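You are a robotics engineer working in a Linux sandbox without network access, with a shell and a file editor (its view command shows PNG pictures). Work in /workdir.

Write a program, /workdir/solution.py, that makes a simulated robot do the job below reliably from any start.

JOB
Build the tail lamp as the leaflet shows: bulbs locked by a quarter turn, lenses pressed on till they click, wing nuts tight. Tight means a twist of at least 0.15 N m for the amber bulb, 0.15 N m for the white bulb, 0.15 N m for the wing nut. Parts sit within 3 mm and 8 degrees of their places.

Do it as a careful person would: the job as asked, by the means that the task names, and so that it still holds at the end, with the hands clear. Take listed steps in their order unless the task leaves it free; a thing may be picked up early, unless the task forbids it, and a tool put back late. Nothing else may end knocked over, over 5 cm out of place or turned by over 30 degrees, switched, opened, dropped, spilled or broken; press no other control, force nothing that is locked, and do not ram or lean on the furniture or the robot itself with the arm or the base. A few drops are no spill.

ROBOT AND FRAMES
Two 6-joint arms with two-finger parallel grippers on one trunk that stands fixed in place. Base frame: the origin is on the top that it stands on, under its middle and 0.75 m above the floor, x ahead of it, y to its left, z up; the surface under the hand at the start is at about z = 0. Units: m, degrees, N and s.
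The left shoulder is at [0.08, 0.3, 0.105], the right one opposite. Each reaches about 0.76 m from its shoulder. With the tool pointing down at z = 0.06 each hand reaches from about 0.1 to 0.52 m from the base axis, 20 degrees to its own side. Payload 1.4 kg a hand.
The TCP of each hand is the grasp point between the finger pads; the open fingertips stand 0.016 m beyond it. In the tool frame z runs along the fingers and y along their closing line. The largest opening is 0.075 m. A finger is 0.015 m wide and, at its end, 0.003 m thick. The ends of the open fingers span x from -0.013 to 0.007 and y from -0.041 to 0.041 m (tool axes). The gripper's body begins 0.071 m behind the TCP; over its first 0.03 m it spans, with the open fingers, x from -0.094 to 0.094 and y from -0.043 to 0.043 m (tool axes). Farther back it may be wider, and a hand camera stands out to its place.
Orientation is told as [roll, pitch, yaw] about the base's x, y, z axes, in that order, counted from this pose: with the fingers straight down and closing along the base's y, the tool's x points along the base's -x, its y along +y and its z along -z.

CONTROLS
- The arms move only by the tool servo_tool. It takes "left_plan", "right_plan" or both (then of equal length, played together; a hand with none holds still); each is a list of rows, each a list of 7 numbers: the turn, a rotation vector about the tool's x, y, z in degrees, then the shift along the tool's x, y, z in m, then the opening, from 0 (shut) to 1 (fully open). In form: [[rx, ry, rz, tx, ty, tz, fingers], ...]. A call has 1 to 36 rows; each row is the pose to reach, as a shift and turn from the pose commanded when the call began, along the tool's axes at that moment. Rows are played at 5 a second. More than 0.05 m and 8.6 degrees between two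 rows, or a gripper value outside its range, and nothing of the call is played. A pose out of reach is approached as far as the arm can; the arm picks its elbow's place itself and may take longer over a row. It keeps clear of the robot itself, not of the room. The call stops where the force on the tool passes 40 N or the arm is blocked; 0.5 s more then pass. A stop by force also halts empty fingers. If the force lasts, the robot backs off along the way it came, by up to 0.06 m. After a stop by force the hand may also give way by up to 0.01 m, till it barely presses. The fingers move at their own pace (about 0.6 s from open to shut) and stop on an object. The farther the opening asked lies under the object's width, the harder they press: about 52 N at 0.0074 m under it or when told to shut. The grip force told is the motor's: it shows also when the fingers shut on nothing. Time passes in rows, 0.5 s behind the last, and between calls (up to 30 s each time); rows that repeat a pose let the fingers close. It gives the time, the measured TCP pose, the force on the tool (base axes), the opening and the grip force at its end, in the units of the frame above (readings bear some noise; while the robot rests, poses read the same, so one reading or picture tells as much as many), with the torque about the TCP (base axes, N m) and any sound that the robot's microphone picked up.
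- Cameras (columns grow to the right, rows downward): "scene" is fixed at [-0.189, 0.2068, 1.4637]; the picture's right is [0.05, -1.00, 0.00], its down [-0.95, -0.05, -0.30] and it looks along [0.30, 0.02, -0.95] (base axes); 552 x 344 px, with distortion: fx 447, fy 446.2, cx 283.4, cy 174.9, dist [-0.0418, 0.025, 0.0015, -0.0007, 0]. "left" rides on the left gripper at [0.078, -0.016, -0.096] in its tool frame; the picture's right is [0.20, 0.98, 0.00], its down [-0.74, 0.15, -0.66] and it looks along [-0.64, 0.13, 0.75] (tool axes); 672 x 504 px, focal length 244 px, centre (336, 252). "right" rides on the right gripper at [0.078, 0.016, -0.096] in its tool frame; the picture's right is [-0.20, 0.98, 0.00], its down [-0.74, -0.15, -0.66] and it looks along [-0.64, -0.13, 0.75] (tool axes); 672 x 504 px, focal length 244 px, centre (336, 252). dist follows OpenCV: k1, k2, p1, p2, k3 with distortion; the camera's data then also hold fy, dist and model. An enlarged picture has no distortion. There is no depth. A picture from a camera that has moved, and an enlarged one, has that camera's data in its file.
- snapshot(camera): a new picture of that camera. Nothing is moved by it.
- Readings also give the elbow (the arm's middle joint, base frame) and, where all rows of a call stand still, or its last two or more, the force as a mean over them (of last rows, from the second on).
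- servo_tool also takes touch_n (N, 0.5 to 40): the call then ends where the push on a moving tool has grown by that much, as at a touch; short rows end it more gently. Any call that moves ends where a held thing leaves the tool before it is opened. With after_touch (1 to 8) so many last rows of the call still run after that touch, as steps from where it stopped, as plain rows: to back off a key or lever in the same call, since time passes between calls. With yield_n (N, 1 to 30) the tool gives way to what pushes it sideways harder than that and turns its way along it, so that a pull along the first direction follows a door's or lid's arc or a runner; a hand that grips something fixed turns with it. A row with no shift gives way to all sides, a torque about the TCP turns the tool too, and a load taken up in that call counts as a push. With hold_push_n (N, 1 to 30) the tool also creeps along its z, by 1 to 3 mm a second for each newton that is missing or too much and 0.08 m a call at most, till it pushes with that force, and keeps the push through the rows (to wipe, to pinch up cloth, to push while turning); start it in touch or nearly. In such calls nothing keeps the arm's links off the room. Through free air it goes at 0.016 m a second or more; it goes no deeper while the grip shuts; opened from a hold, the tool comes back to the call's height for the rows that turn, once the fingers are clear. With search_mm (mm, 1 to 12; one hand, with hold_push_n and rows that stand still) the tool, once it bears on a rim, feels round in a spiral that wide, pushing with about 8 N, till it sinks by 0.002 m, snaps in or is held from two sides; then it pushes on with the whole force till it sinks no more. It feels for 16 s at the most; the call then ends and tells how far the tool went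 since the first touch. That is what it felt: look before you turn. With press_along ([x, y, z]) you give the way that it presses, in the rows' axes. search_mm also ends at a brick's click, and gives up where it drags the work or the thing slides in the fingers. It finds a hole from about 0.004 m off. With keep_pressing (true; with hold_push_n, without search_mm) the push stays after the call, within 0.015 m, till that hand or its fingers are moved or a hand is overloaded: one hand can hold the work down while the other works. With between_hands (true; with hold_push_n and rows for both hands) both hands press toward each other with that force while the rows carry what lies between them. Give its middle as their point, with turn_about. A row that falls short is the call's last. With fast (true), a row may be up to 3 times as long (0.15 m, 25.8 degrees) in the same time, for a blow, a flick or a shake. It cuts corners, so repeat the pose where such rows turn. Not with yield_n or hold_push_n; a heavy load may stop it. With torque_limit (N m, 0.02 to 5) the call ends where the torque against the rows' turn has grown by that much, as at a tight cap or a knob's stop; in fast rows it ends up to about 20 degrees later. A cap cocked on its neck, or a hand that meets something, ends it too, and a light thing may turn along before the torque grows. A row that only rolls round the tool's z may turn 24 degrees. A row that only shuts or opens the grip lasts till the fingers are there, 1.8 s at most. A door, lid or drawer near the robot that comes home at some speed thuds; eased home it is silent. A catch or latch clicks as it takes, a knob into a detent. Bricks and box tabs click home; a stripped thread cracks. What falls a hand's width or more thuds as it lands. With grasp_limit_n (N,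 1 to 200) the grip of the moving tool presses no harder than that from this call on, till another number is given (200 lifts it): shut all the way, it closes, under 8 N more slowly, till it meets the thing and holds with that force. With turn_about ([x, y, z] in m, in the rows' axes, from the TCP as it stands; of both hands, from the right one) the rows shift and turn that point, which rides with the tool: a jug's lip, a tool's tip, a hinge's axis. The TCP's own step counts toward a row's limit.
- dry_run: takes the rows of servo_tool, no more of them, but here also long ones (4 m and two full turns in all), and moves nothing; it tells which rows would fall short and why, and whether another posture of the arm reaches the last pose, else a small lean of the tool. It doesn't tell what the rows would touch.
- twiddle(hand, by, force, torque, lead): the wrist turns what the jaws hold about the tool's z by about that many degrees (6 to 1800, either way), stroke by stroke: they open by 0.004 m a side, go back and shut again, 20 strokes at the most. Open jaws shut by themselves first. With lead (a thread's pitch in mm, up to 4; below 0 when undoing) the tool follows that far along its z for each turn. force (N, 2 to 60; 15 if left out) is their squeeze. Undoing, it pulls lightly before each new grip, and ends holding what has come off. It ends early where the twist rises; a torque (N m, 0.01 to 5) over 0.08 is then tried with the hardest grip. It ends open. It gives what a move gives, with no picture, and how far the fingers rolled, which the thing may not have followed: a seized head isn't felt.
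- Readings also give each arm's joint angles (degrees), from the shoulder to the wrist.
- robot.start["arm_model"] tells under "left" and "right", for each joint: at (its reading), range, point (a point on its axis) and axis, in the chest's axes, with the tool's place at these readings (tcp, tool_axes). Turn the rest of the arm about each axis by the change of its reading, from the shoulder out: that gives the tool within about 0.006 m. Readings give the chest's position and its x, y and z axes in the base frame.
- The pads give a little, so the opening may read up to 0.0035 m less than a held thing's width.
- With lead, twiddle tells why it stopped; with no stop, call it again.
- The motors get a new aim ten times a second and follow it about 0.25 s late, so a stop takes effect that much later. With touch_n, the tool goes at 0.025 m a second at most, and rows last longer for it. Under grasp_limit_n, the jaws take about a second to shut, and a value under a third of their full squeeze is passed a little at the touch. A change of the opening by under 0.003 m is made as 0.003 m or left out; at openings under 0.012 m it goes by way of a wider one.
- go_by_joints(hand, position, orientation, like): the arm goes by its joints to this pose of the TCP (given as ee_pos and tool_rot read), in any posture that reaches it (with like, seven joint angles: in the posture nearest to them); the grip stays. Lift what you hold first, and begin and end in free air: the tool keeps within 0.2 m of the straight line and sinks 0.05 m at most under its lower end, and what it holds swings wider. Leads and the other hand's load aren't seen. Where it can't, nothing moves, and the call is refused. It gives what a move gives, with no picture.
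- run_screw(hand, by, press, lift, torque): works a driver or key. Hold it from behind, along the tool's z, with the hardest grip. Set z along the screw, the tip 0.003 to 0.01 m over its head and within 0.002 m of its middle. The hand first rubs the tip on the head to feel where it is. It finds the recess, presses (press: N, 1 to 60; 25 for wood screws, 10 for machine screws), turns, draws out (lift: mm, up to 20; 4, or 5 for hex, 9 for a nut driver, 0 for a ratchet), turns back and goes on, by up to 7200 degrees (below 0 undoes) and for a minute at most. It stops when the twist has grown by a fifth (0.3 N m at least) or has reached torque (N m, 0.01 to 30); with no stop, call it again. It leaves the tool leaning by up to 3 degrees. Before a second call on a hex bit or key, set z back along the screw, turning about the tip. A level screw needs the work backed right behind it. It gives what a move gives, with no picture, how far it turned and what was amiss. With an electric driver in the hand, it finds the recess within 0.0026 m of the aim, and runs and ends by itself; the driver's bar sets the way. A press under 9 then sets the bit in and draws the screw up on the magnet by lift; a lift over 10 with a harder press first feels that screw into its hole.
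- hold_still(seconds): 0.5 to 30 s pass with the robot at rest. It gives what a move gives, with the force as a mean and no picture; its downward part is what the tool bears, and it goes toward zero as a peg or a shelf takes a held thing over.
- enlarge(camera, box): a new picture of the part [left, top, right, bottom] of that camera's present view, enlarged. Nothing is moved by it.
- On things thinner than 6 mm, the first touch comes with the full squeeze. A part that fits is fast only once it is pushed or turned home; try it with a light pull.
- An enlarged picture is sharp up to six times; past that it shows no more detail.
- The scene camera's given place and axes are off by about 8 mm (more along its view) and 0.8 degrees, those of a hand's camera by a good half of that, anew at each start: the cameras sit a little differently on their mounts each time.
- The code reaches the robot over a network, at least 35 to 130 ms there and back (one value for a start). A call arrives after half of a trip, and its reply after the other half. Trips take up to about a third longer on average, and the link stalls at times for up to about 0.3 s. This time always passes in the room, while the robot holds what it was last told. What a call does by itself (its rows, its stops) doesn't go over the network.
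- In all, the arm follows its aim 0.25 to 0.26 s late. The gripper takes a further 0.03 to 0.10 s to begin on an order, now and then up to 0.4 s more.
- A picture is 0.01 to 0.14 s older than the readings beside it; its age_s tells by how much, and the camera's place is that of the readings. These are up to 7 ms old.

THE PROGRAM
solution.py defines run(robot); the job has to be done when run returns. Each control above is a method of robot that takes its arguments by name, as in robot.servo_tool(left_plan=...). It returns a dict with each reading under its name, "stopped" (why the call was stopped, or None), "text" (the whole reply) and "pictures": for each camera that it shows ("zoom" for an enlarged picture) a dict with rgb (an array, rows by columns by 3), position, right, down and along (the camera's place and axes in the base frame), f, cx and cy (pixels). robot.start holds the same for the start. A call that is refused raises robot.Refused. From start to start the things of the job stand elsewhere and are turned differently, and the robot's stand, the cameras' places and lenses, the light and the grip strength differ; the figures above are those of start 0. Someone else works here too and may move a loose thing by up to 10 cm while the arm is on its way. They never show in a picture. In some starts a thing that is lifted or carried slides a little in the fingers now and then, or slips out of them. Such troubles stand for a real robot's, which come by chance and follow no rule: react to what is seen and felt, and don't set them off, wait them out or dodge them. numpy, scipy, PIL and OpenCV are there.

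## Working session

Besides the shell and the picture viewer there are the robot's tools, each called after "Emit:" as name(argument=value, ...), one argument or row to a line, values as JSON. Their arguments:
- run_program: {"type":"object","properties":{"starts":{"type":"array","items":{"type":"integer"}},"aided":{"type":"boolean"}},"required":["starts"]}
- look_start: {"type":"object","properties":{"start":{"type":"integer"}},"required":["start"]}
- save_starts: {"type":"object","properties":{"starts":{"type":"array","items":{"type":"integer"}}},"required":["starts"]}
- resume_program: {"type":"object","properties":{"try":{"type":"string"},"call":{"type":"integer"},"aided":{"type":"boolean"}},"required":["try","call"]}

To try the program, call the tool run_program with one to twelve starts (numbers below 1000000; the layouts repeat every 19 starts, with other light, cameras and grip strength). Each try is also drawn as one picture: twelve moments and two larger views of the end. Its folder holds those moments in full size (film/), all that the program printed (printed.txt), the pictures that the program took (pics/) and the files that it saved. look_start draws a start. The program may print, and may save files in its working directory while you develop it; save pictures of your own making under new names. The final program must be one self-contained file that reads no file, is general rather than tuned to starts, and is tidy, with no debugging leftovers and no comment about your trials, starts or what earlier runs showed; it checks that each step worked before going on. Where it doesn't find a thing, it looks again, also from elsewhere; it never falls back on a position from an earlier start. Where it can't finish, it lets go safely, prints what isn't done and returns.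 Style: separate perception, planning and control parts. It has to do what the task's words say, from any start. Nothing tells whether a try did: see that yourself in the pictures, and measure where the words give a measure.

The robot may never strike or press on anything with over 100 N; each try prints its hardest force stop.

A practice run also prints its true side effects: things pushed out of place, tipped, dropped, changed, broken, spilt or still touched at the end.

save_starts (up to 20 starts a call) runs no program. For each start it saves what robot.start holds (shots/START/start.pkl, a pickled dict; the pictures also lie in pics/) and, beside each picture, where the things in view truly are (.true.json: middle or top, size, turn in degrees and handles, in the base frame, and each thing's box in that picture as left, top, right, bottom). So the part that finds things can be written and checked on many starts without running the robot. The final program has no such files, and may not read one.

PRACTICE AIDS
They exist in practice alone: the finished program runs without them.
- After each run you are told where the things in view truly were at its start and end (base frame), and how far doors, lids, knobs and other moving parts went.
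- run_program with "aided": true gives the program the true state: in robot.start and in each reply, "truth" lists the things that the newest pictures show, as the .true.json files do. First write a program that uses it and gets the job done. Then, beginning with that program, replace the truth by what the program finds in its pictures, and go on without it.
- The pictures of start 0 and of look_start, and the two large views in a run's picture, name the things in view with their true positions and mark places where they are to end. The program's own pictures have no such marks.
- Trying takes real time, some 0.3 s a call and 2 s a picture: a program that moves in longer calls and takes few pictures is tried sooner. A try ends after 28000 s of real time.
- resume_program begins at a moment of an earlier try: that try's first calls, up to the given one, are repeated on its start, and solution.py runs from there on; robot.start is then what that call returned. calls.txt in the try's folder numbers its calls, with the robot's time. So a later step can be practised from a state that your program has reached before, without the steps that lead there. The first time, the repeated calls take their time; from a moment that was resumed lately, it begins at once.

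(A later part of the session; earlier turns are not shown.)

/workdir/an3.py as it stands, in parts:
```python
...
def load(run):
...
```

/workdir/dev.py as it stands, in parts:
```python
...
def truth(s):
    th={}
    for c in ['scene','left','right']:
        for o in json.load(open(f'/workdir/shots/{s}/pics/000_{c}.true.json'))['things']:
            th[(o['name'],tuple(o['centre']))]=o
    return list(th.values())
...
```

```bash
cd /workdir; ls; wc -l *.py exp/*.py; ls runs
```

```text
an1.py
an2.py
an3.py
an4.py
an5.py
an6.py
dev.py
eng.py
exp
mont.py
pics
runs
shots
solution.py
start0
tmp
   38 an1.py
   14 an2.py
   51 an3.py
   18 an4.py
   29 an5.py
   42 an6.py
   20 dev.py
  106 eng.py
   16 mont.py
   96 solution.py
   32 exp/base.py
   34 exp/e1.py
   30 exp/e2.py
   16 exp/e3.py
   14 exp/e4.py
   50 exp/kin.py
  606 total
002_start0
003_start0
004_start1
004_start17
004_start4
005_start12
006_start12
007_start1
```

```bash
cd /workdir; cat eng.py; cat exp/base.py exp/kin.py
```

```text
import numpy as np, cv2
from scipy.spatial.transform import Rotation as Rot
def pose(p=(0,0,0),R=None):
    T=np.eye(4);T[:3,3]=p
    if R is not None:T[:3,:3]=R
    return T
def rot(v): return cv2.Rodrigues(np.asarray(v,float))[0]
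def inv(T): return pose(-T[:3,:3].T@T[:3,3],T[:3,:3].T)
def app(T,P): return P@T[:3,:3].T+T[:3,3]
def box(hx,hy,z0,z1,x=0,y=0,r=0):
    if r==0: c=np.array([[-hx,-hy],[hx,-hy],[hx,hy],[-hx,hy]])
    else:
        c=np.array([[sx*(hx-r+r*np.cos(a)),sy*(hy-r+r*np.sin(a))] for sx in(-1,1) for sy in(-1,1) for a in np.radians([0,30,60,90])])
    return np.array([[x+a,y+b,z] for z in(z0,z1) for a,b in c])
def lathe(prof,x=0,y=0,n=32):
    a=np.arange(n)*2*np.pi/n
    return np.vstack([np.c_[x+r*np.cos(a),y+r*np.sin(a),np.full(n,z)] for r,z in prof])
COL=dict(table=(125,160,125),wood=(175,130,85),dark=(72,66,66),brass=(125,100,40),yellow=(235,190,50),white=(230,225,210),
 amber=(230,125,25),red=(160,25,25),seal=(175,172,165),steel=(170,170,160),finger=(58,56,54))
def feat(rgb):
    l=np.log(np.asarray(rgb,np.float32)+12)
    return np.stack([2*(l[...,0]-l[...,1]),l[...,2]-l[...,1],.35*l[...,1]],-1)
NAMES=list(COL)+['none'];FE=np.vstack([feat(np.array(list(COL.values()))),np.zeros(3)]);ID={n:i for i,n in enumerate(NAMES)}
class View:
    def __init__(s,p):
        s.rgb=p['rgb'];s.f=p['f'];s.c=np.array([p['cx'],p['cy']],float)-.5
        s.T=pose(p['position'],Rot.from_matrix(np.array([p['right'],p['down'],p['along']]).T).as_matrix())
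        s.img=s.rgb.astype(np.float32);s.F=feat(s.img);s.mask=None
    def px(s,V): return V[:,:2]/np.maximum(V[:,2:],.005)*s.f+s.c
def outline(view,V,parts,step=6,margin=2.):
    """V: camera frame vertices; parts: (slice, material, layer, use)"""
    H,W=view.rgb.shape[:2];uv=view.px(V)
    lab=np.full((H,W),len(parts),np.uint8);hulls={}
    for k in sorted(range(len(parts)),key=lambda k:(parts[k][2],-np.linalg.norm(V[parts[k][0]].mean(0)))):
        sl=parts[k][0]
        if V[sl,2].min()<.01: continue
        h=cv2.convexHull(uv[sl].astype(np.float32),returnPoints=False)[:,0]+sl.start
        cv2.fillConvexPoly(lab,np.round(uv[h]*16).astype(np.int32),k,shift=4);hulls[k]=h
    mats=np.array([ID[p[1]] for p in parts]+[ID['table'],ID['none']])
    if view.mask is not None: lab[view.mask]=len(parts)+1
    out=[]
    for k,h in hulls.items():
        if not parts[k][3]: continue
        j=np.roll(h,-1);d=uv[j]-uv[h];L=np.linalg.norm(d,axis=1);cum=np.r_[0,np.cumsum(L)]
        s=np.arange(step/2,cum[-1],step);e=np.searchsorted(cum,s)-1;t=(s-cum[e])/L[e]
        p=uv[h[e]]+t[:,None]*d[e];n=np.c_[d[e,1],-d[e,0]]/L[e,None]
        za,zb=V[h[e],2],V[j[e],2];t=t*za/(t*za+(1-t)*zb)
        ok=(p>margin+2).all(1)&(p<[W-margin-3,H-margin-3]).all(1)
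        p,n,e,t=p[ok],n[ok],e[ok],t[ok]
        look=lambda q:lab[np.round(q[:,1]).astype(int),np.round(q[:,0]).astype(int)]
        a,b=look(p-margin*n),look(p+margin*n)
        ok=(mats[a]==mats[k])&(mats[b]!=mats[k])&(mats[b]!=ID['none'])
        lay=np.array([q[2] for q in parts]+[-1,99]);ok&=lay[b]<=lay[k]
        out.append(np.c_[h[e],j[e],t,p,n,mats[a],mats[b],np.full(len(e),k)][ok])
    o=np.vstack(out) if out else np.zeros((0,10))
    return dict(i=o[:,0].astype(int),j=o[:,1].astype(int),t=o[:,2:3],p=o[:,3:5],n=o[:,5:7],a=o[:,7].astype(int),b=o[:,8].astype(int),k=o[:,9].astype(int))
def profiles(view,o,reach,w=2):
    s=np.arange(-reach-w,reach+w+1);q=(o['p'][:,None]+s[None,:,None]*o['n'][:,None]).astype(np.float32)
    g=lambda im:cv2.remap(im,q[...,0],q[...,1],cv2.INTER_LINEAR,borderMode=cv2.BORDER_REPLICATE)
    u=FE[o['b']]-FE[o['a']];m=np.linalg.norm(u,axis=1);f=np.einsum('nsc,nc->ns',g(view.F),u/m[:,None]**2)
    n=2*reach+1
    D=sum(f[:,w+k:w+k+n]-f[:,w-k:w-k+n] for k in range(1,w+1))/w
    I=g(view.img);G=np.linalg.norm(I[:,w+1:w+1+n]-I[:,w-1:w-1+n],axis=2)
    return np.clip(D,0,1),G
def peaks(D,G,reach,at=None,sig=None):
    s=np.arange(-reach,reach+1);at=np.zeros(len(D)) if at is None else at
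    S=D*G**.5*np.exp(-.5*((s[None]-at[:,None])/(sig or reach))**2);k=np.clip(S.argmax(1),2,len(s)-3);r=np.arange(len(D))
    k=k+np.stack([G[r,k-1],G[r,k],G[r,k+1]],1).argmax(1)-1
    a,b,c=G[r,k-1],G[r,k],G[r,k+1];off=np.clip(.5*(a-c)/np.minimum(a-2*b+c,-1e-3),-1,1)
    return s[k]+off,np.clip(D[r,k]*2.5,0,1)*(D[r,k]>.15)
def disp(view,o,V): return ((view.px(V[o['i']]*(1-o['t'])+V[o['j']]*o['t'])-o['p'])*o['n']).sum(1)
def jac(view,o,fun,x,eps=1e-5):
    d0=disp(view,o,fun(x));return np.stack([(disp(view,o,fun(x+eps*e))-d0)/eps for e in np.eye(len(x))],1)
def search(D,J,reach,x0,sig,rng):
    mu=-x0.copy()*0;C=np.diag(sig**2);r=np.arange(len(D))
    for it,blur in enumerate((4,3,2,1.5,1,1)):
        Ds=cv2.GaussianBlur(D,(0,0),sigmaX=blur*reach/30+.3,sigmaY=1e-3)
        X=rng.multivariate_normal(mu,C,1500 if it==0 else 400);k=np.round(X@J.T).astype(int)+reach
        sc=(Ds[r,np.clip(k,0,2*reach)]*((k>=0)&(k<=2*reach))).sum(1)
        top=X[np.argsort(-sc)[:25]];mu=top.mean(0);C=np.cov(top.T)*1.5+np.diag(sig**2)*1e-4
    return top[0]
def fit(view,fun,parts,sig,reach=(30,12,5,4,4),x=None):
    x=np.zeros(len(sig)) if x is None else x.copy();rng=np.random.default_rng(0)
    for r in reach:
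        o=outline(view,fun(x),parts,step=8 if r>8 else 4)
        if len(o['i'])<10: return x,None,0
        D,G=profiles(view,o,r);J=jac(view,o,fun,x)
        if r>8: x=x+search(D,J,r,x,sig*r/reach[0],rng);continue
        d,w=peaks(D,G,r);dx=np.zeros(len(x))
        for c in (2,1.2,.7,.7):
            W=w/(1+((d-J@dx)/c)**2)**2/.5**2;A=(J.T*W)@J+np.diag(1/sig**2)
            dx=np.linalg.solve(A,(J.T*W)@d-x/sig**2)
        x=x+dx
    e=d-J@dx
    return x,A,dict(o=o,e=e,w=w,d=d,good=np.mean((w>.3)&(abs(e)<1)))
def assemble(solids):
    parts=[];k=0
    for v,m,l,u in solids: parts.append((slice(k,k+len(v)),m,l,u));k+=len(v)
    return np.vstack([s[0] for s in solids]),parts
def draw(view,info,sc=2):
    im=cv2.resize(view.rgb,None,fx=sc,fy=sc,interpolation=cv2.INTER_CUBIC)
    if info:
        for p,n,d,e,w in zip(info['o']['p'],info['o']['n'],info['d'],info['e'],info['w']):
            q=(p+n*(d-e)+.5)*sc-.5
            cv2.circle(im,(int(q[0]*4),int(q[1]*4)),4,(0,0,255) if w>.3 and abs(e)<1 else (255,0,0),-1,shift=2)
    return im
import numpy as np, cv2, time, pickle
from scipy.spatial.transform import Rotation as Rot
R0=np.diag([-1.,1,-1])
def rpy(r,p,y): return Rot.from_euler('xyz',[r,p,y],degrees=True).as_matrix()@R0
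class A:
    def __init__(s,robot):
        s.r=robot; s.last=robot.start; s.log=[]; s.open={'left':1.,'right':1.}; s.keep(robot.start,'start')
    def keep(s,r,tag):
        if 'left_ee_pos' in r: s.last=r
        d={k:v for k,v in r.items() if k!='pictures'}
        d['tag']=tag
        s.log.append(d); return r
    def pose(s,h): return np.array(s.last[h+'_ee_pos'],float),rpy(*s.last[h+'_tool_rot'])
    def move(s,h,p,R,op=None,step=.04,hold=0,**kw):
        p0,Ra=s.pose(h)
        if op is not None: s.open[h]=op
        t=Ra.T@(np.array(p)-p0); w=Rot.from_matrix(Ra.T@R).as_rotvec(degrees=True)
        n=max(1,int(np.ceil(max(np.linalg.norm(t)/step,np.linalg.norm(w)/8))))
        rows=[list(map(float,np.r_[w*k/n,t*k/n,s.open[h]])) for k in range(1,n+1)]
        rows+=[rows[-1]]*hold
        r=s.keep(s.r.servo_tool(**{h+'_plan':rows},**kw),'move')
        p1,R1=s.pose(h)
        print('move',h,np.round(p,4),'err mm',np.round((p1-p)*1e3,1),'deg',np.round(Rot.from_matrix(R1@R.T).as_rotvec(degrees=True),1),r['stopped'],'F',r[h+'_ft_force'],'T',r[h+'_torque'],'w',r[h+'_width'],'q',r[h+'_joint angles'])
        return r
    def pic(s,cam,box=None,tag=''):
        r=s.r.snapshot(camera=cam) if box is None else s.r.enlarge(camera=cam,box=box)
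        p=list(r['pictures'].values())[0]
        d={k:v for k,v in s.last.items() if k!='pictures'}; d['pic']=dict(p); d['tag']=tag; d['cam']=cam
        if 'truth' in r: d['truth']=r['truth']
        s.log.append(d)
        return r
    def save(s): pickle.dump(s.log,open('log.pkl','wb'))
class Kin:
    def __init__(s,start,h):
        m=start['arm_model'][h]; idx=[0,1,3,4,5,6]
        s.at=np.radians(np.array(m['at'])[idx]); s.lim=np.radians(np.array(m['range'])[idx])
        s.pt=np.array(m['point'])[idx]+[0,0,.105]; ax=np.array(m['axis'])[idx]; s.ax=ax/np.linalg.norm(ax,axis=1)[:,None]
        s.tcp=np.array(m['tcp'])+[0,0,.105]; s.R=Rot.from_matrix(np.array(m['tool_axes']).T).as_matrix()
    def fk(s,q,full=False):
        R=np.eye(3);t=np.zeros(3);P=[];A=[]
        for i in range(6):
            P.append(R@s.pt[i]+t);A.append(R@s.ax[i])
            Ri=cv2.Rodrigues(s.ax[i]*(q[i]-s.at[i]))[0]
            t=R@(s.pt[i]-Ri@s.pt[i])+t;R=R@Ri
        p=R@s.tcp+t
        if full: return p,R@s.R,np.array(P),np.array(A)
        return p,R@s.R
    def ik(s,p,R,q0=None):
        q=s.at.copy() if q0 is None else np.array(q0)
        for it in range(60):
            p1,R1,P,A=s.fk(q,True)
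            e=np.r_[p-p1,.2*cv2.Rodrigues(R@R1.T)[0].ravel()]
            if np.linalg.norm(e)<1e-5: return q
            J=np.vstack([np.cross(A,p1-P).T,.2*A.T])
            d=np.linalg.solve(J.T@J+1e-5*np.eye(6),J.T@e); d*=min(1,.4/np.abs(d).max())
            q=np.clip(q+d,s.lim[:,0],s.lim[:,1])
        return None
def q6(r,h): return np.radians(np.array(r[h+'_joint angles'])[[0,1,3,4,5,6]])
class B(A):
    """tracks the commanded pose"""
    def __init__(s,robot):
        A.__init__(s,robot); s.K={h:Kin(robot.start,h) for h in ('left','right')} if 'arm_model' in robot.start else None
        s.cmd={}; s.qc={}
    def home(s,h,p,e):
        r=s.keep(s.r.go_by_joints(hand=h,position=list(p),orientation=list(e)),'gbj')
        s.cmd[h]=(np.array(p,float),rpy(*e)); s.qc[h]=s.K[h].ik(*s.cmd[h],q6(r,h)); s.log[-1]['qc']=dict(s.qc); s.log[-1]['h']=h
        return r
    def goq(s,h,q,op=None,hold=2,step=.04,**kw):
        K=s.K[h];p0,Ra=s.cmd[h];q0=s.qc[h]
        if op is not None: s.open[h]=op
        for n in range(1,34):
            P=[K.fk(q0+(q-q0)*k/n) for k in range(n+1)]
            if all(np.linalg.norm(P[k][0]-P[k+1][0])<step and np.degrees(np.linalg.norm(cv2.Rodrigues(P[k][1].T@P[k+1][1])[0]))<8 for k in range(n)): break
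        rows=[list(map(float,np.r_[Rot.from_matrix(Ra.T@R).as_rotvec(degrees=True),Ra.T@(p-p0),s.open[h]])) for p,R in P[1:]]
        rows+=[rows[-1]]*hold
        r=s.keep(s.r.servo_tool(**{h+'_plan':rows},**kw),'move')
        s.cmd[h]=P[-1];s.qc[h]=np.array(q); s.log[-1]['qc']=dict(s.qc); s.log[-1]['h']=h
        if r['stopped']:
            print(r['stopped']); s.cmd[h]=s.pose(h); s.qc[h]=q6(r,h)
        return r
MOUNT={'left':(np.array([.0783,-.0163,-.096]),np.array([[.202,.979,0],[-.739,.153,-.656],[-.643,.133,.754]]).T),
       'right':(np.array([.0783,.0163,-.096]),np.array([[-.202,.979,0],[-.739,-.153,-.656],[-.643,-.133,.754]]).T)}
```

View /workdir/start0/pics/000_scene.png

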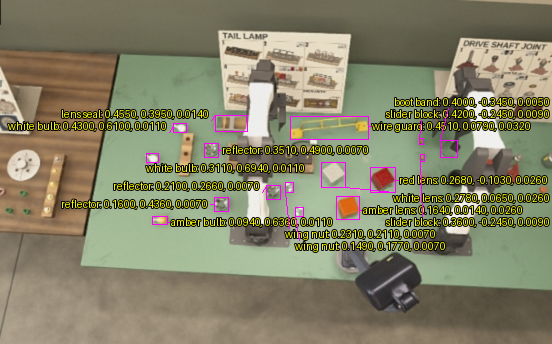

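View /workdir/start0/pics/000_left.png

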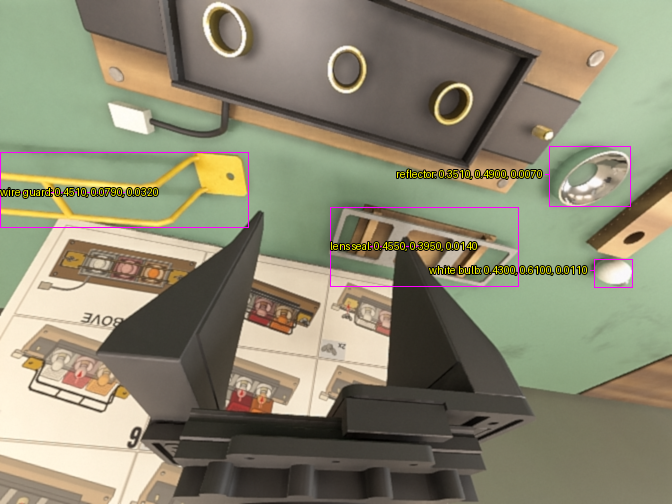

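```bash
cd /workdir; cat dev.py mont.py an3.py an4.py an6.py; ls runs/003_start0/pics | grep png; python3 -c "
import json
for t in json.load(open('shots/0/pics/000_scene.true.json')): print(t)
" | head -40
```

```text
import json,pickle,numpy as np,cv2,glob,os
from scipy.spatial.transform import Rotation as Rot
from scipy.optimize import least_squares
from PIL import Image
def proj(p,X):
    R=np.array([p['right'],p['down'],p['along']]);c=(X-np.array(p['position']))@R.T
    x=c[...,0]/c[...,2];y=c[...,1]/c[...,2]
    if 'dist' in p:
        k1,k2,p1,p2,k3=p['dist'];r2=x*x+y*y;k=1+k1*r2+k2*r2*r2
        x,y=x*k+2*p1*x*y+p2*(r2+2*x*x),y*k+p1*(r2+2*y*y)+2*p2*x*y
    return np.stack([p['f']*x+p['cx'],p.get('fy',p['f'])*y+p['cy']],-1)
def start(s): return pickle.load(open(f'/workdir/shots/{s}/start.pkl','rb'))
def truth(s):
    th={}
    for c in ['scene','left','right']:
        for o in json.load(open(f'/workdir/shots/{s}/pics/000_{c}.true.json'))['things']:
            th[(o['name'],tuple(o['centre']))]=o
    return list(th.values())
def loadpic(f):
    p=json.load(open(f.replace('.png','.json')));p['rgb']=np.array(Image.open(f).convert('RGB'));return p
import sys
from PIL import Image, ImageDraw
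def mont(files,out,cols=2,scale=1.0,rot=0,label=True):
    ims=[Image.open(f).convert('RGB') for f in files]
    if rot: ims=[i.rotate(rot,expand=True) for i in ims]
    ims=[i.resize((int(i.width*scale),int(i.height*scale)),Image.LANCZOS) for i in ims]
    w=max(i.width for i in ims);h=max(i.height for i in ims)
    rows=(len(ims)+cols-1)//cols
    M=Image.new('RGB',(w*cols,h*rows))
    d=ImageDraw.Draw(M)
    for k,i in enumerate(ims):
        M.paste(i,((k%cols)*w,(k//cols)*h))
        if label: d.text(((k%cols)*w+3,(k//cols)*h+3),'/'.join(files[k].split('/')[-3:]).replace('/pics',''),fill=(255,255,0))
    M.save(out)
if __name__=='__main__':
    mont(sys.argv[4:],sys.argv[1],int(sys.argv[2]),float(sys.argv[3]))
from dev import *
from eng import *
import sys
S0=dict(hx=-.127,hy=-.114,bx=.048,by=.152,bz=.018,tx=.0325,ty=.096,tz=.043,fl=.032,lx=.033,lz=.036,ex=.02,ey=.144,ez=.033,sp=.063,sr=.0098,sz=.0445,dy=.128,dz=.046,dr=.003)
def housing(S):
    s=[(box(S['bx'],S['by'],0,S['bz']),'wood',0,1),(box(S['ex'],S['ey'],S['bz'],S['ez']),'dark',1,1),(box(S['lx'],S['ty'],S['bz'],S['lz']),'dark',1,1),(box(S['tx'],S['ty'],S['bz'],S['tz']),'dark',1,1)]
    s+=[(lathe([(S['sr'],S['fl']),(S['sr'],S['sz'])],0,k*S['sp']),'brass',2,1) for k in(-1,0,1)]
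    s+=[(lathe([(S['dr'],S['ez']),(S['dr'],S['dz'])],0,k*S['dy'],12),'brass',2,1) for k in(-1,1)]
    return s
def world(S,tr):
    seal=[o for o in tr if o['name']=='lens seal'][0];a=np.radians(seal['yaw']+90)
    Ts=pose([*seal['centre'][:2],0],rot([0,0,a]));T=Ts@pose([S['hx'],S['hy'],0])
    s=[(app(T,v),m,l,u) for v,m,l,u in housing(S)]
    s+=[(app(Ts,box(.036,.065,0,.012)),'none',0,0),(app(Ts,box(.028,.09,.012,.015,r=.004)),'seal',1,1)]
    for o in tr:
        T=pose([*o['centre'][:2],0],rot([0,0,np.radians(o['yaw'])]))
        if o['name']=='reflector': s.append((app(T,lathe([(.023,.0135),(.023,.014)])),'white',3,1))
        if o['name'].endswith(' lens'): s.append((app(T,box(.028,.028,0,.052,r=.003)),o['name'].split()[0],3,o['name']!='white lens'))
    return assemble(s)
def load(run):
    L=pickle.load(open(f'runs/{run}/log.pkl','rb'));tr=truth(int(run.split('start')[1]));VS=[]
    for h in('left','right'):
        ds=[d for d in L if 'pic' in d and d['cam']==h]
        m=np.percentile([d['pic']['rgb'].max(2) for d in ds],75,axis=0)<115;m[:190]=0
        m=cv2.dilate(cv2.morphologyEx(m.astype(np.uint8),cv2.MORPH_CLOSE,np.ones((25,25))),np.ones((11,11)))>0
        for d in ds:
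            v=View(d['pic']);v.mask=m;v.d=d;v.h=h;VS.append(v)
    return VS,tr,L
def camT(v,x): return pose(v.T[:3,3]+x[3:],rot(x[:3])@v.T[:3,:3])
SIG=np.array([.04]*3+[.008]*3)
if __name__=='__main__':
    VS,tr,L=load('004_start1');S=dict(S0);keys=list(S)
    V,parts=world(S,tr)
    for v in VS: v.x,A,v.info=fit(v,lambda x:app(inv(camT(v,x)),V),parts,SIG,reach=(40,20,10,5,4))
    for it in range(14):
        V,parts=world(S,tr);Vs=[world({**S,k:S[k]+1e-5},tr)[0] for k in keys]
        HH=np.eye(len(keys))/.003**2;bb=np.zeros(len(keys));keep=[]
        for v in VS:
            f=lambda x:app(inv(camT(v,x)),V)
            if it in(2,4,6): v.x,A,v.info=fit(v,f,parts,SIG,reach=(40,20,10,5,4))
            v.x,A,v.info=fit(v,f,parts,SIG,reach=(6,4),x=v.x)
            if not v.info or v.info['good']<.3: continue
            o=outline(v,f(v.x),parts,4);r=6 if it<8 else 4;d,w=peaks(*profiles(v,o,r),r);J=jac(v,o,f,v.x);Ti=inv(camT(v,v.x));d0=disp(v,o,f(v.x))
            Js=np.stack([(disp(v,o,app(Ti,W))-d0)/1e-5 for W in Vs],1);W=w/(1+(d/(2 if it<8 else 1))**2)*4
            A=(J.T*W)@J+np.diag(1/SIG**2);Bm=(J.T*W)@Js;Ai=np.linalg.inv(A)
            HH+=(Js.T*W)@Js-Bm.T@Ai@Bm;bb+=(Js.T*W)@d-Bm.T@Ai@((J.T*W)@d-v.x/SIG**2)
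        ds=np.linalg.solve(HH,bb)
        for k,e in zip(keys,ds): S[k]+=e
        if it%4==1: print({k:round(float(S[k])*1e3,1) for k in keys},np.round(np.percentile([v.info['good'] if v.info else 0 for v in VS],[10,50,90]),2))
    pickle.dump(S,open('tmp/S.pkl','wb'))
    Image.fromarray(np.vstack([np.hstack([draw(VS[i],VS[i].info,1.3)[:420] for i in r]) for r in((1,4),(5,24),(23,30))])).save('tmp/a.png')
from an3 import *
exec(open('exp/base.py').read());exec(open('exp/kin.py').read())
S=pickle.load(open('tmp/S.pkl','rb'));out={}
for run in('004_start1','004_start4','004_start17'):
    VS,tr,L=load(run);V,parts=world(S,tr)
    mv=[d for d in L if d['tag']=='move']
    for h in('left','right'):
        K=Kin(L[0],h);rows=[]
        for v in VS:
            if v.h!=h: continue
            x,A,info=fit(v,lambda x:app(inv(camT(v,x)),V),parts,SIG,reach=(40,20,10,5,4,4))
            if not info or info['good']<.6: continue
            i=[k for k,d in enumerate(L) if d is v.d][0];m=L[i-2]
            rows.append(dict(T=camT(v,x),Tr=v.T,A=A,q=q6(v.d,h),qc=m['qc'][h],x=x,p=np.array(v.d[h+'_ee_pos']),R=rpy(*v.d[h+'_tool_rot'])))
        out[run,h]=(L[0]['arm_model'],rows)
        print(run,h,len(rows),'sd',np.round(np.median([np.sqrt(np.diag(np.linalg.inv(r['A']))) for r in rows],0)*[57,57,57,1e3,1e3,1e3],2))
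        M=[inv(pose(r['p'],r['R']))@r['Tr'] for r in rows];print(np.round(np.median(M,0)[:3],5).tolist())
pickle.dump(out,open('tmp/cal.pkl','wb'))
from an5 import *
def fk2(K,q,geo):
    T=np.eye(4)
    for i in range(6):
        G=pose(K.pt[i])@pose(geo[i,3:],rot(geo[i,:3]))@pose(R=rot(K.ax[i]*(q[i]-K.at[i])))@pose(-K.pt[i]);T=T@G
    return T@pose(K.tcp,K.R)
f=lambda v:' '.join('%5.2f'%a for a in v)
groups=dict(off=(6,.04),mount=(6,[.005]*3+[.008]*3),sag=(6,.01),fric=(6,.004),play=(6,.004),scale=(6,.02),harm=(12,.01),harm2=(12,.005),base=(6,[.01]*3+[.003]*3),length=(15,.002),tilt=(15,.01),flex=(6,.01),rock=(2,.003),rocks=(2,.01),lag=(6,.4),fric2=(6,.004))
def run(use,show=False):
  tot=[]
  for (run,h),(am,rows) in out.items():
    K=Kin({'arm_model':am},h);M=np.mean([inv(pose(r['p'],r['R']))@r['Tr'] for r in rows],0);M[:3,:3]=Rot.from_matrix(M[:3,:3]).as_matrix()
    for r in rows:
        if 'q2' not in r: Tt=r['Tr']@inv(M);r['q2']=K.ik(Tt[:3,3],Tt[:3,:3],r['q']);r['g']=grav(K,r['q2'])
    for i,r in enumerate(rows): r['dq']=r['qc']-rows[i-1]['qc']
    sig=np.concatenate([np.ones(groups[g][0])*groups[g][1] for g in use])
    def un(x):
        P={g:np.zeros(n) for g,(n,s) in groups.items()};k=0
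        for g in use: P[g]=x[k:k+groups[g][0]];k+=groups[g][0]
        return P
    def err(x):
        P=un(x);E=[];geo=np.zeros((6,6));geo[0]=P['base'];geo[1:,3:]=P['length'].reshape(5,3);geo[1:,:3]=P['tilt'].reshape(5,3)
        for r in rows:
            q=r['q2'];dq=P['off']+P['sag']*r['g']+P['fric']*np.sign(r['qc']-q)+P['play']*np.tanh(r['g']/.05)+P['scale']*(q-K.at)+P['harm'][:6]*np.sin(q)+P['harm'][6:]*np.cos(q)+P['harm2'][:6]*np.sin(2*q)+P['harm2'][6:]*np.cos(2*q)
            az=np.arctan2(r['p'][1]-K.pt[0][1],r['p'][0]-.06);a=np.array([-np.sin(az),np.cos(az)]);geo[0,:2]=P['base'][:2]+a*(P['rock']*r['g'][1]+P['rocks']);dq=dq+P['lag']*(r['qc']-q)+P['fric2']*np.sign(r['dq'])
            gt=r['R'][2]; fl=P['flex']
            T=fk2(K,q+dq,geo)@pose([fl[0]*gt[0],fl[1]*gt[1],fl[2]*gt[2]],rot([fl[3]*gt[1],fl[4]*gt[0],fl[5]*gt[1]]))@M@pose(P['mount'][:3],rot(P['mount'][3:]))
            E.append(np.r_[cv2.Rodrigues(T[:3,:3]@r['T'][:3,:3].T)[0].ravel(),T[:3,3]-r['T'][:3,3]])
        return np.array(E)
    sc=np.array([.002]*3+[.0005]*3);x=np.zeros(len(sig))
    for it in range(3):
        e=(err(x)/sc).ravel();J=np.stack([((err(x+1e-6*u)/sc).ravel()-e)/1e-6 for u in np.eye(len(x))],1)
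        A=J.T@J+np.diag(1/sig**2);x=x-np.linalg.solve(A,J.T@e+x/sig**2)
    Hm=J@np.linalg.solve(A,J.T);e=(err(x)/sc).ravel()
    loo=np.array([np.linalg.solve(np.eye(6)-Hm[6*i:6*i+6,6*i:6*i+6],e[6*i:6*i+6])*sc for i in range(len(rows))]);tot.append(loo)
    if show:
        print(run[4:],h[0],f(loo.std(0)*[57,57,57,1e3,1e3,1e3]))
        for g in show: print('    ',g,f(un(x)[g]*(1e3 if g=='length' else 57.3)))
  print(use,'LOO',f(np.sqrt((np.vstack(tot)**2).mean(0))*[57,57,57,1e3,1e3,1e3]))
if __name__=='__main__':
  b=['off','mount','sag','fric'];run(b[:2]);run(b)
  for g in('play','scale','harm','harm2','base','length','tilt','flex'): run(b+[g])
000_left.png
000_right.png
000_scene.png
002_left.png
003_zoom.png
005_left.png
007_left.png
008_zoom.png
010_zoom.png
013_zoom.png
015_zoom.png
020_zoom.png
023_zoom.png
025_left.png
028_left.png
029_zoom.png
time_s
things
```

```bash
cd /workdir; cd runs/003_start0/pics; python3 /workdir/mont.py /workdir/tmp/a.png 3 0.75 003_zoom.png 008_zoom.png 010_zoom.png 013_zoom.png 015_zoom.png 020_zoom.png 023_zoom.png 025_left.png 029_zoom.png; cd /workdir; python3 -c "
from dev import *
for t in truth(0): print({k:v for k,v in t.items() if k!='box'})
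" | cut -c1-220
```

```text
{'name': 'lens seal', 'centre': [0.455, 0.395, 0.014], 'size': [0.18, 0.056, 0.003], 'yaw': -90.0, 'tilt': 0, 'foot_top_z': [0.012, 0.015]}
{'name': 'reflector', 'centre': [0.351, 0.49, 0.007], 'size': [0.046, 0.046, 0.014], 'yaw': -100.0, 'tilt': 0, 'foot_top_z': [0.0, 0.014]}
{'name': 'reflector', 'centre': [0.21, 0.266, 0.007], 'size': [0.046, 0.046, 0.014], 'yaw': 179.0, 'tilt': 0, 'foot_top_z': [0.0, 0.014]}
{'name': 'reflector', 'centre': [0.16, 0.436, 0.007], 'size': [0.046, 0.046, 0.014], 'yaw': 134.0, 'tilt': 0, 'foot_top_z': [0.0, 0.014]}
{'name': 'wire guard', 'centre': [0.451, 0.079, 0.032], 'size': [0.276, 0.036, 0.064], 'yaw': -80.0, 'tilt': 0, 'foot_top_z': [0.0, 0.064]}
{'name': 'amber bulb', 'centre': [0.094, 0.636, 0.011], 'size': [0.026, 0.026, 0.046], 'yaw': 148.0, 'tilt': 80, 'foot_top_z': [-0.009, 0.03]}
{'name': 'white bulb', 'centre': [0.311, 0.694, 0.011], 'size': [0.026, 0.026, 0.046], 'yaw': 123.0, 'tilt': 80, 'foot_top_z': [-0.009, 0.03]}
{'name': 'white bulb', 'centre': [0.43, 0.61, 0.011], 'size': [0.026, 0.026, 0.046], 'yaw': 125.0, 'tilt': 80, 'foot_top_z': [-0.009, 0.03]}
{'name': 'amber lens', 'centre': [0.164, 0.014, 0.026], 'size': [0.056, 0.056, 0.052], 'yaw': 111.0, 'tilt': 0, 'foot_top_z': [0.0, 0.052]}
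{'name': 'red lens', 'centre': [0.268, -0.103, 0.026], 'size': [0.056, 0.056, 0.052], 'yaw': -57.0, 'tilt': 0, 'foot_top_z': [0.0, 0.052]}
{'name': 'white lens', 'centre': [0.278, 0.065, 0.026], 'size': [0.056, 0.056, 0.052], 'yaw': -52.0, 'tilt': 0, 'foot_top_z': [0.0, 0.052]}
{'name': 'wing nut', 'centre': [0.231, 0.211, 0.007], 'size': [0.032, 0.013, 0.018], 'yaw': -154.0, 'tilt': 90, 'foot_top_z': [0.0, 0.013]}
{'name': 'wing nut', 'centre': [0.149, 0.177, 0.007], 'size': [0.032, 0.013, 0.018], 'yaw': -26.0, 'tilt': 90, 'foot_top_z': [0.0, 0.013]}
{'name': 'slider block', 'centre': [0.42, -0.245, 0.009], 'size': [0.008, 0.017, 0.017], 'yaw': -90.0, 'tilt': 0, 'foot_top_z': [0.0, 0.017]}
{'name': 'boot band', 'centre': [0.4, -0.345, 0.005], 'size': [0.061, 0.061, 0.009], 'yaw': -90.0, 'tilt': 0, 'foot_top_z': [0.0, 0.009]}
{'name': 'slider block', 'centre': [0.36, -0.245, 0.009], 'size': [0.008, 0.017, 0.017], 'yaw': -90.0, 'tilt': 0, 'foot_top_z': [0.0, 0.017]}
```

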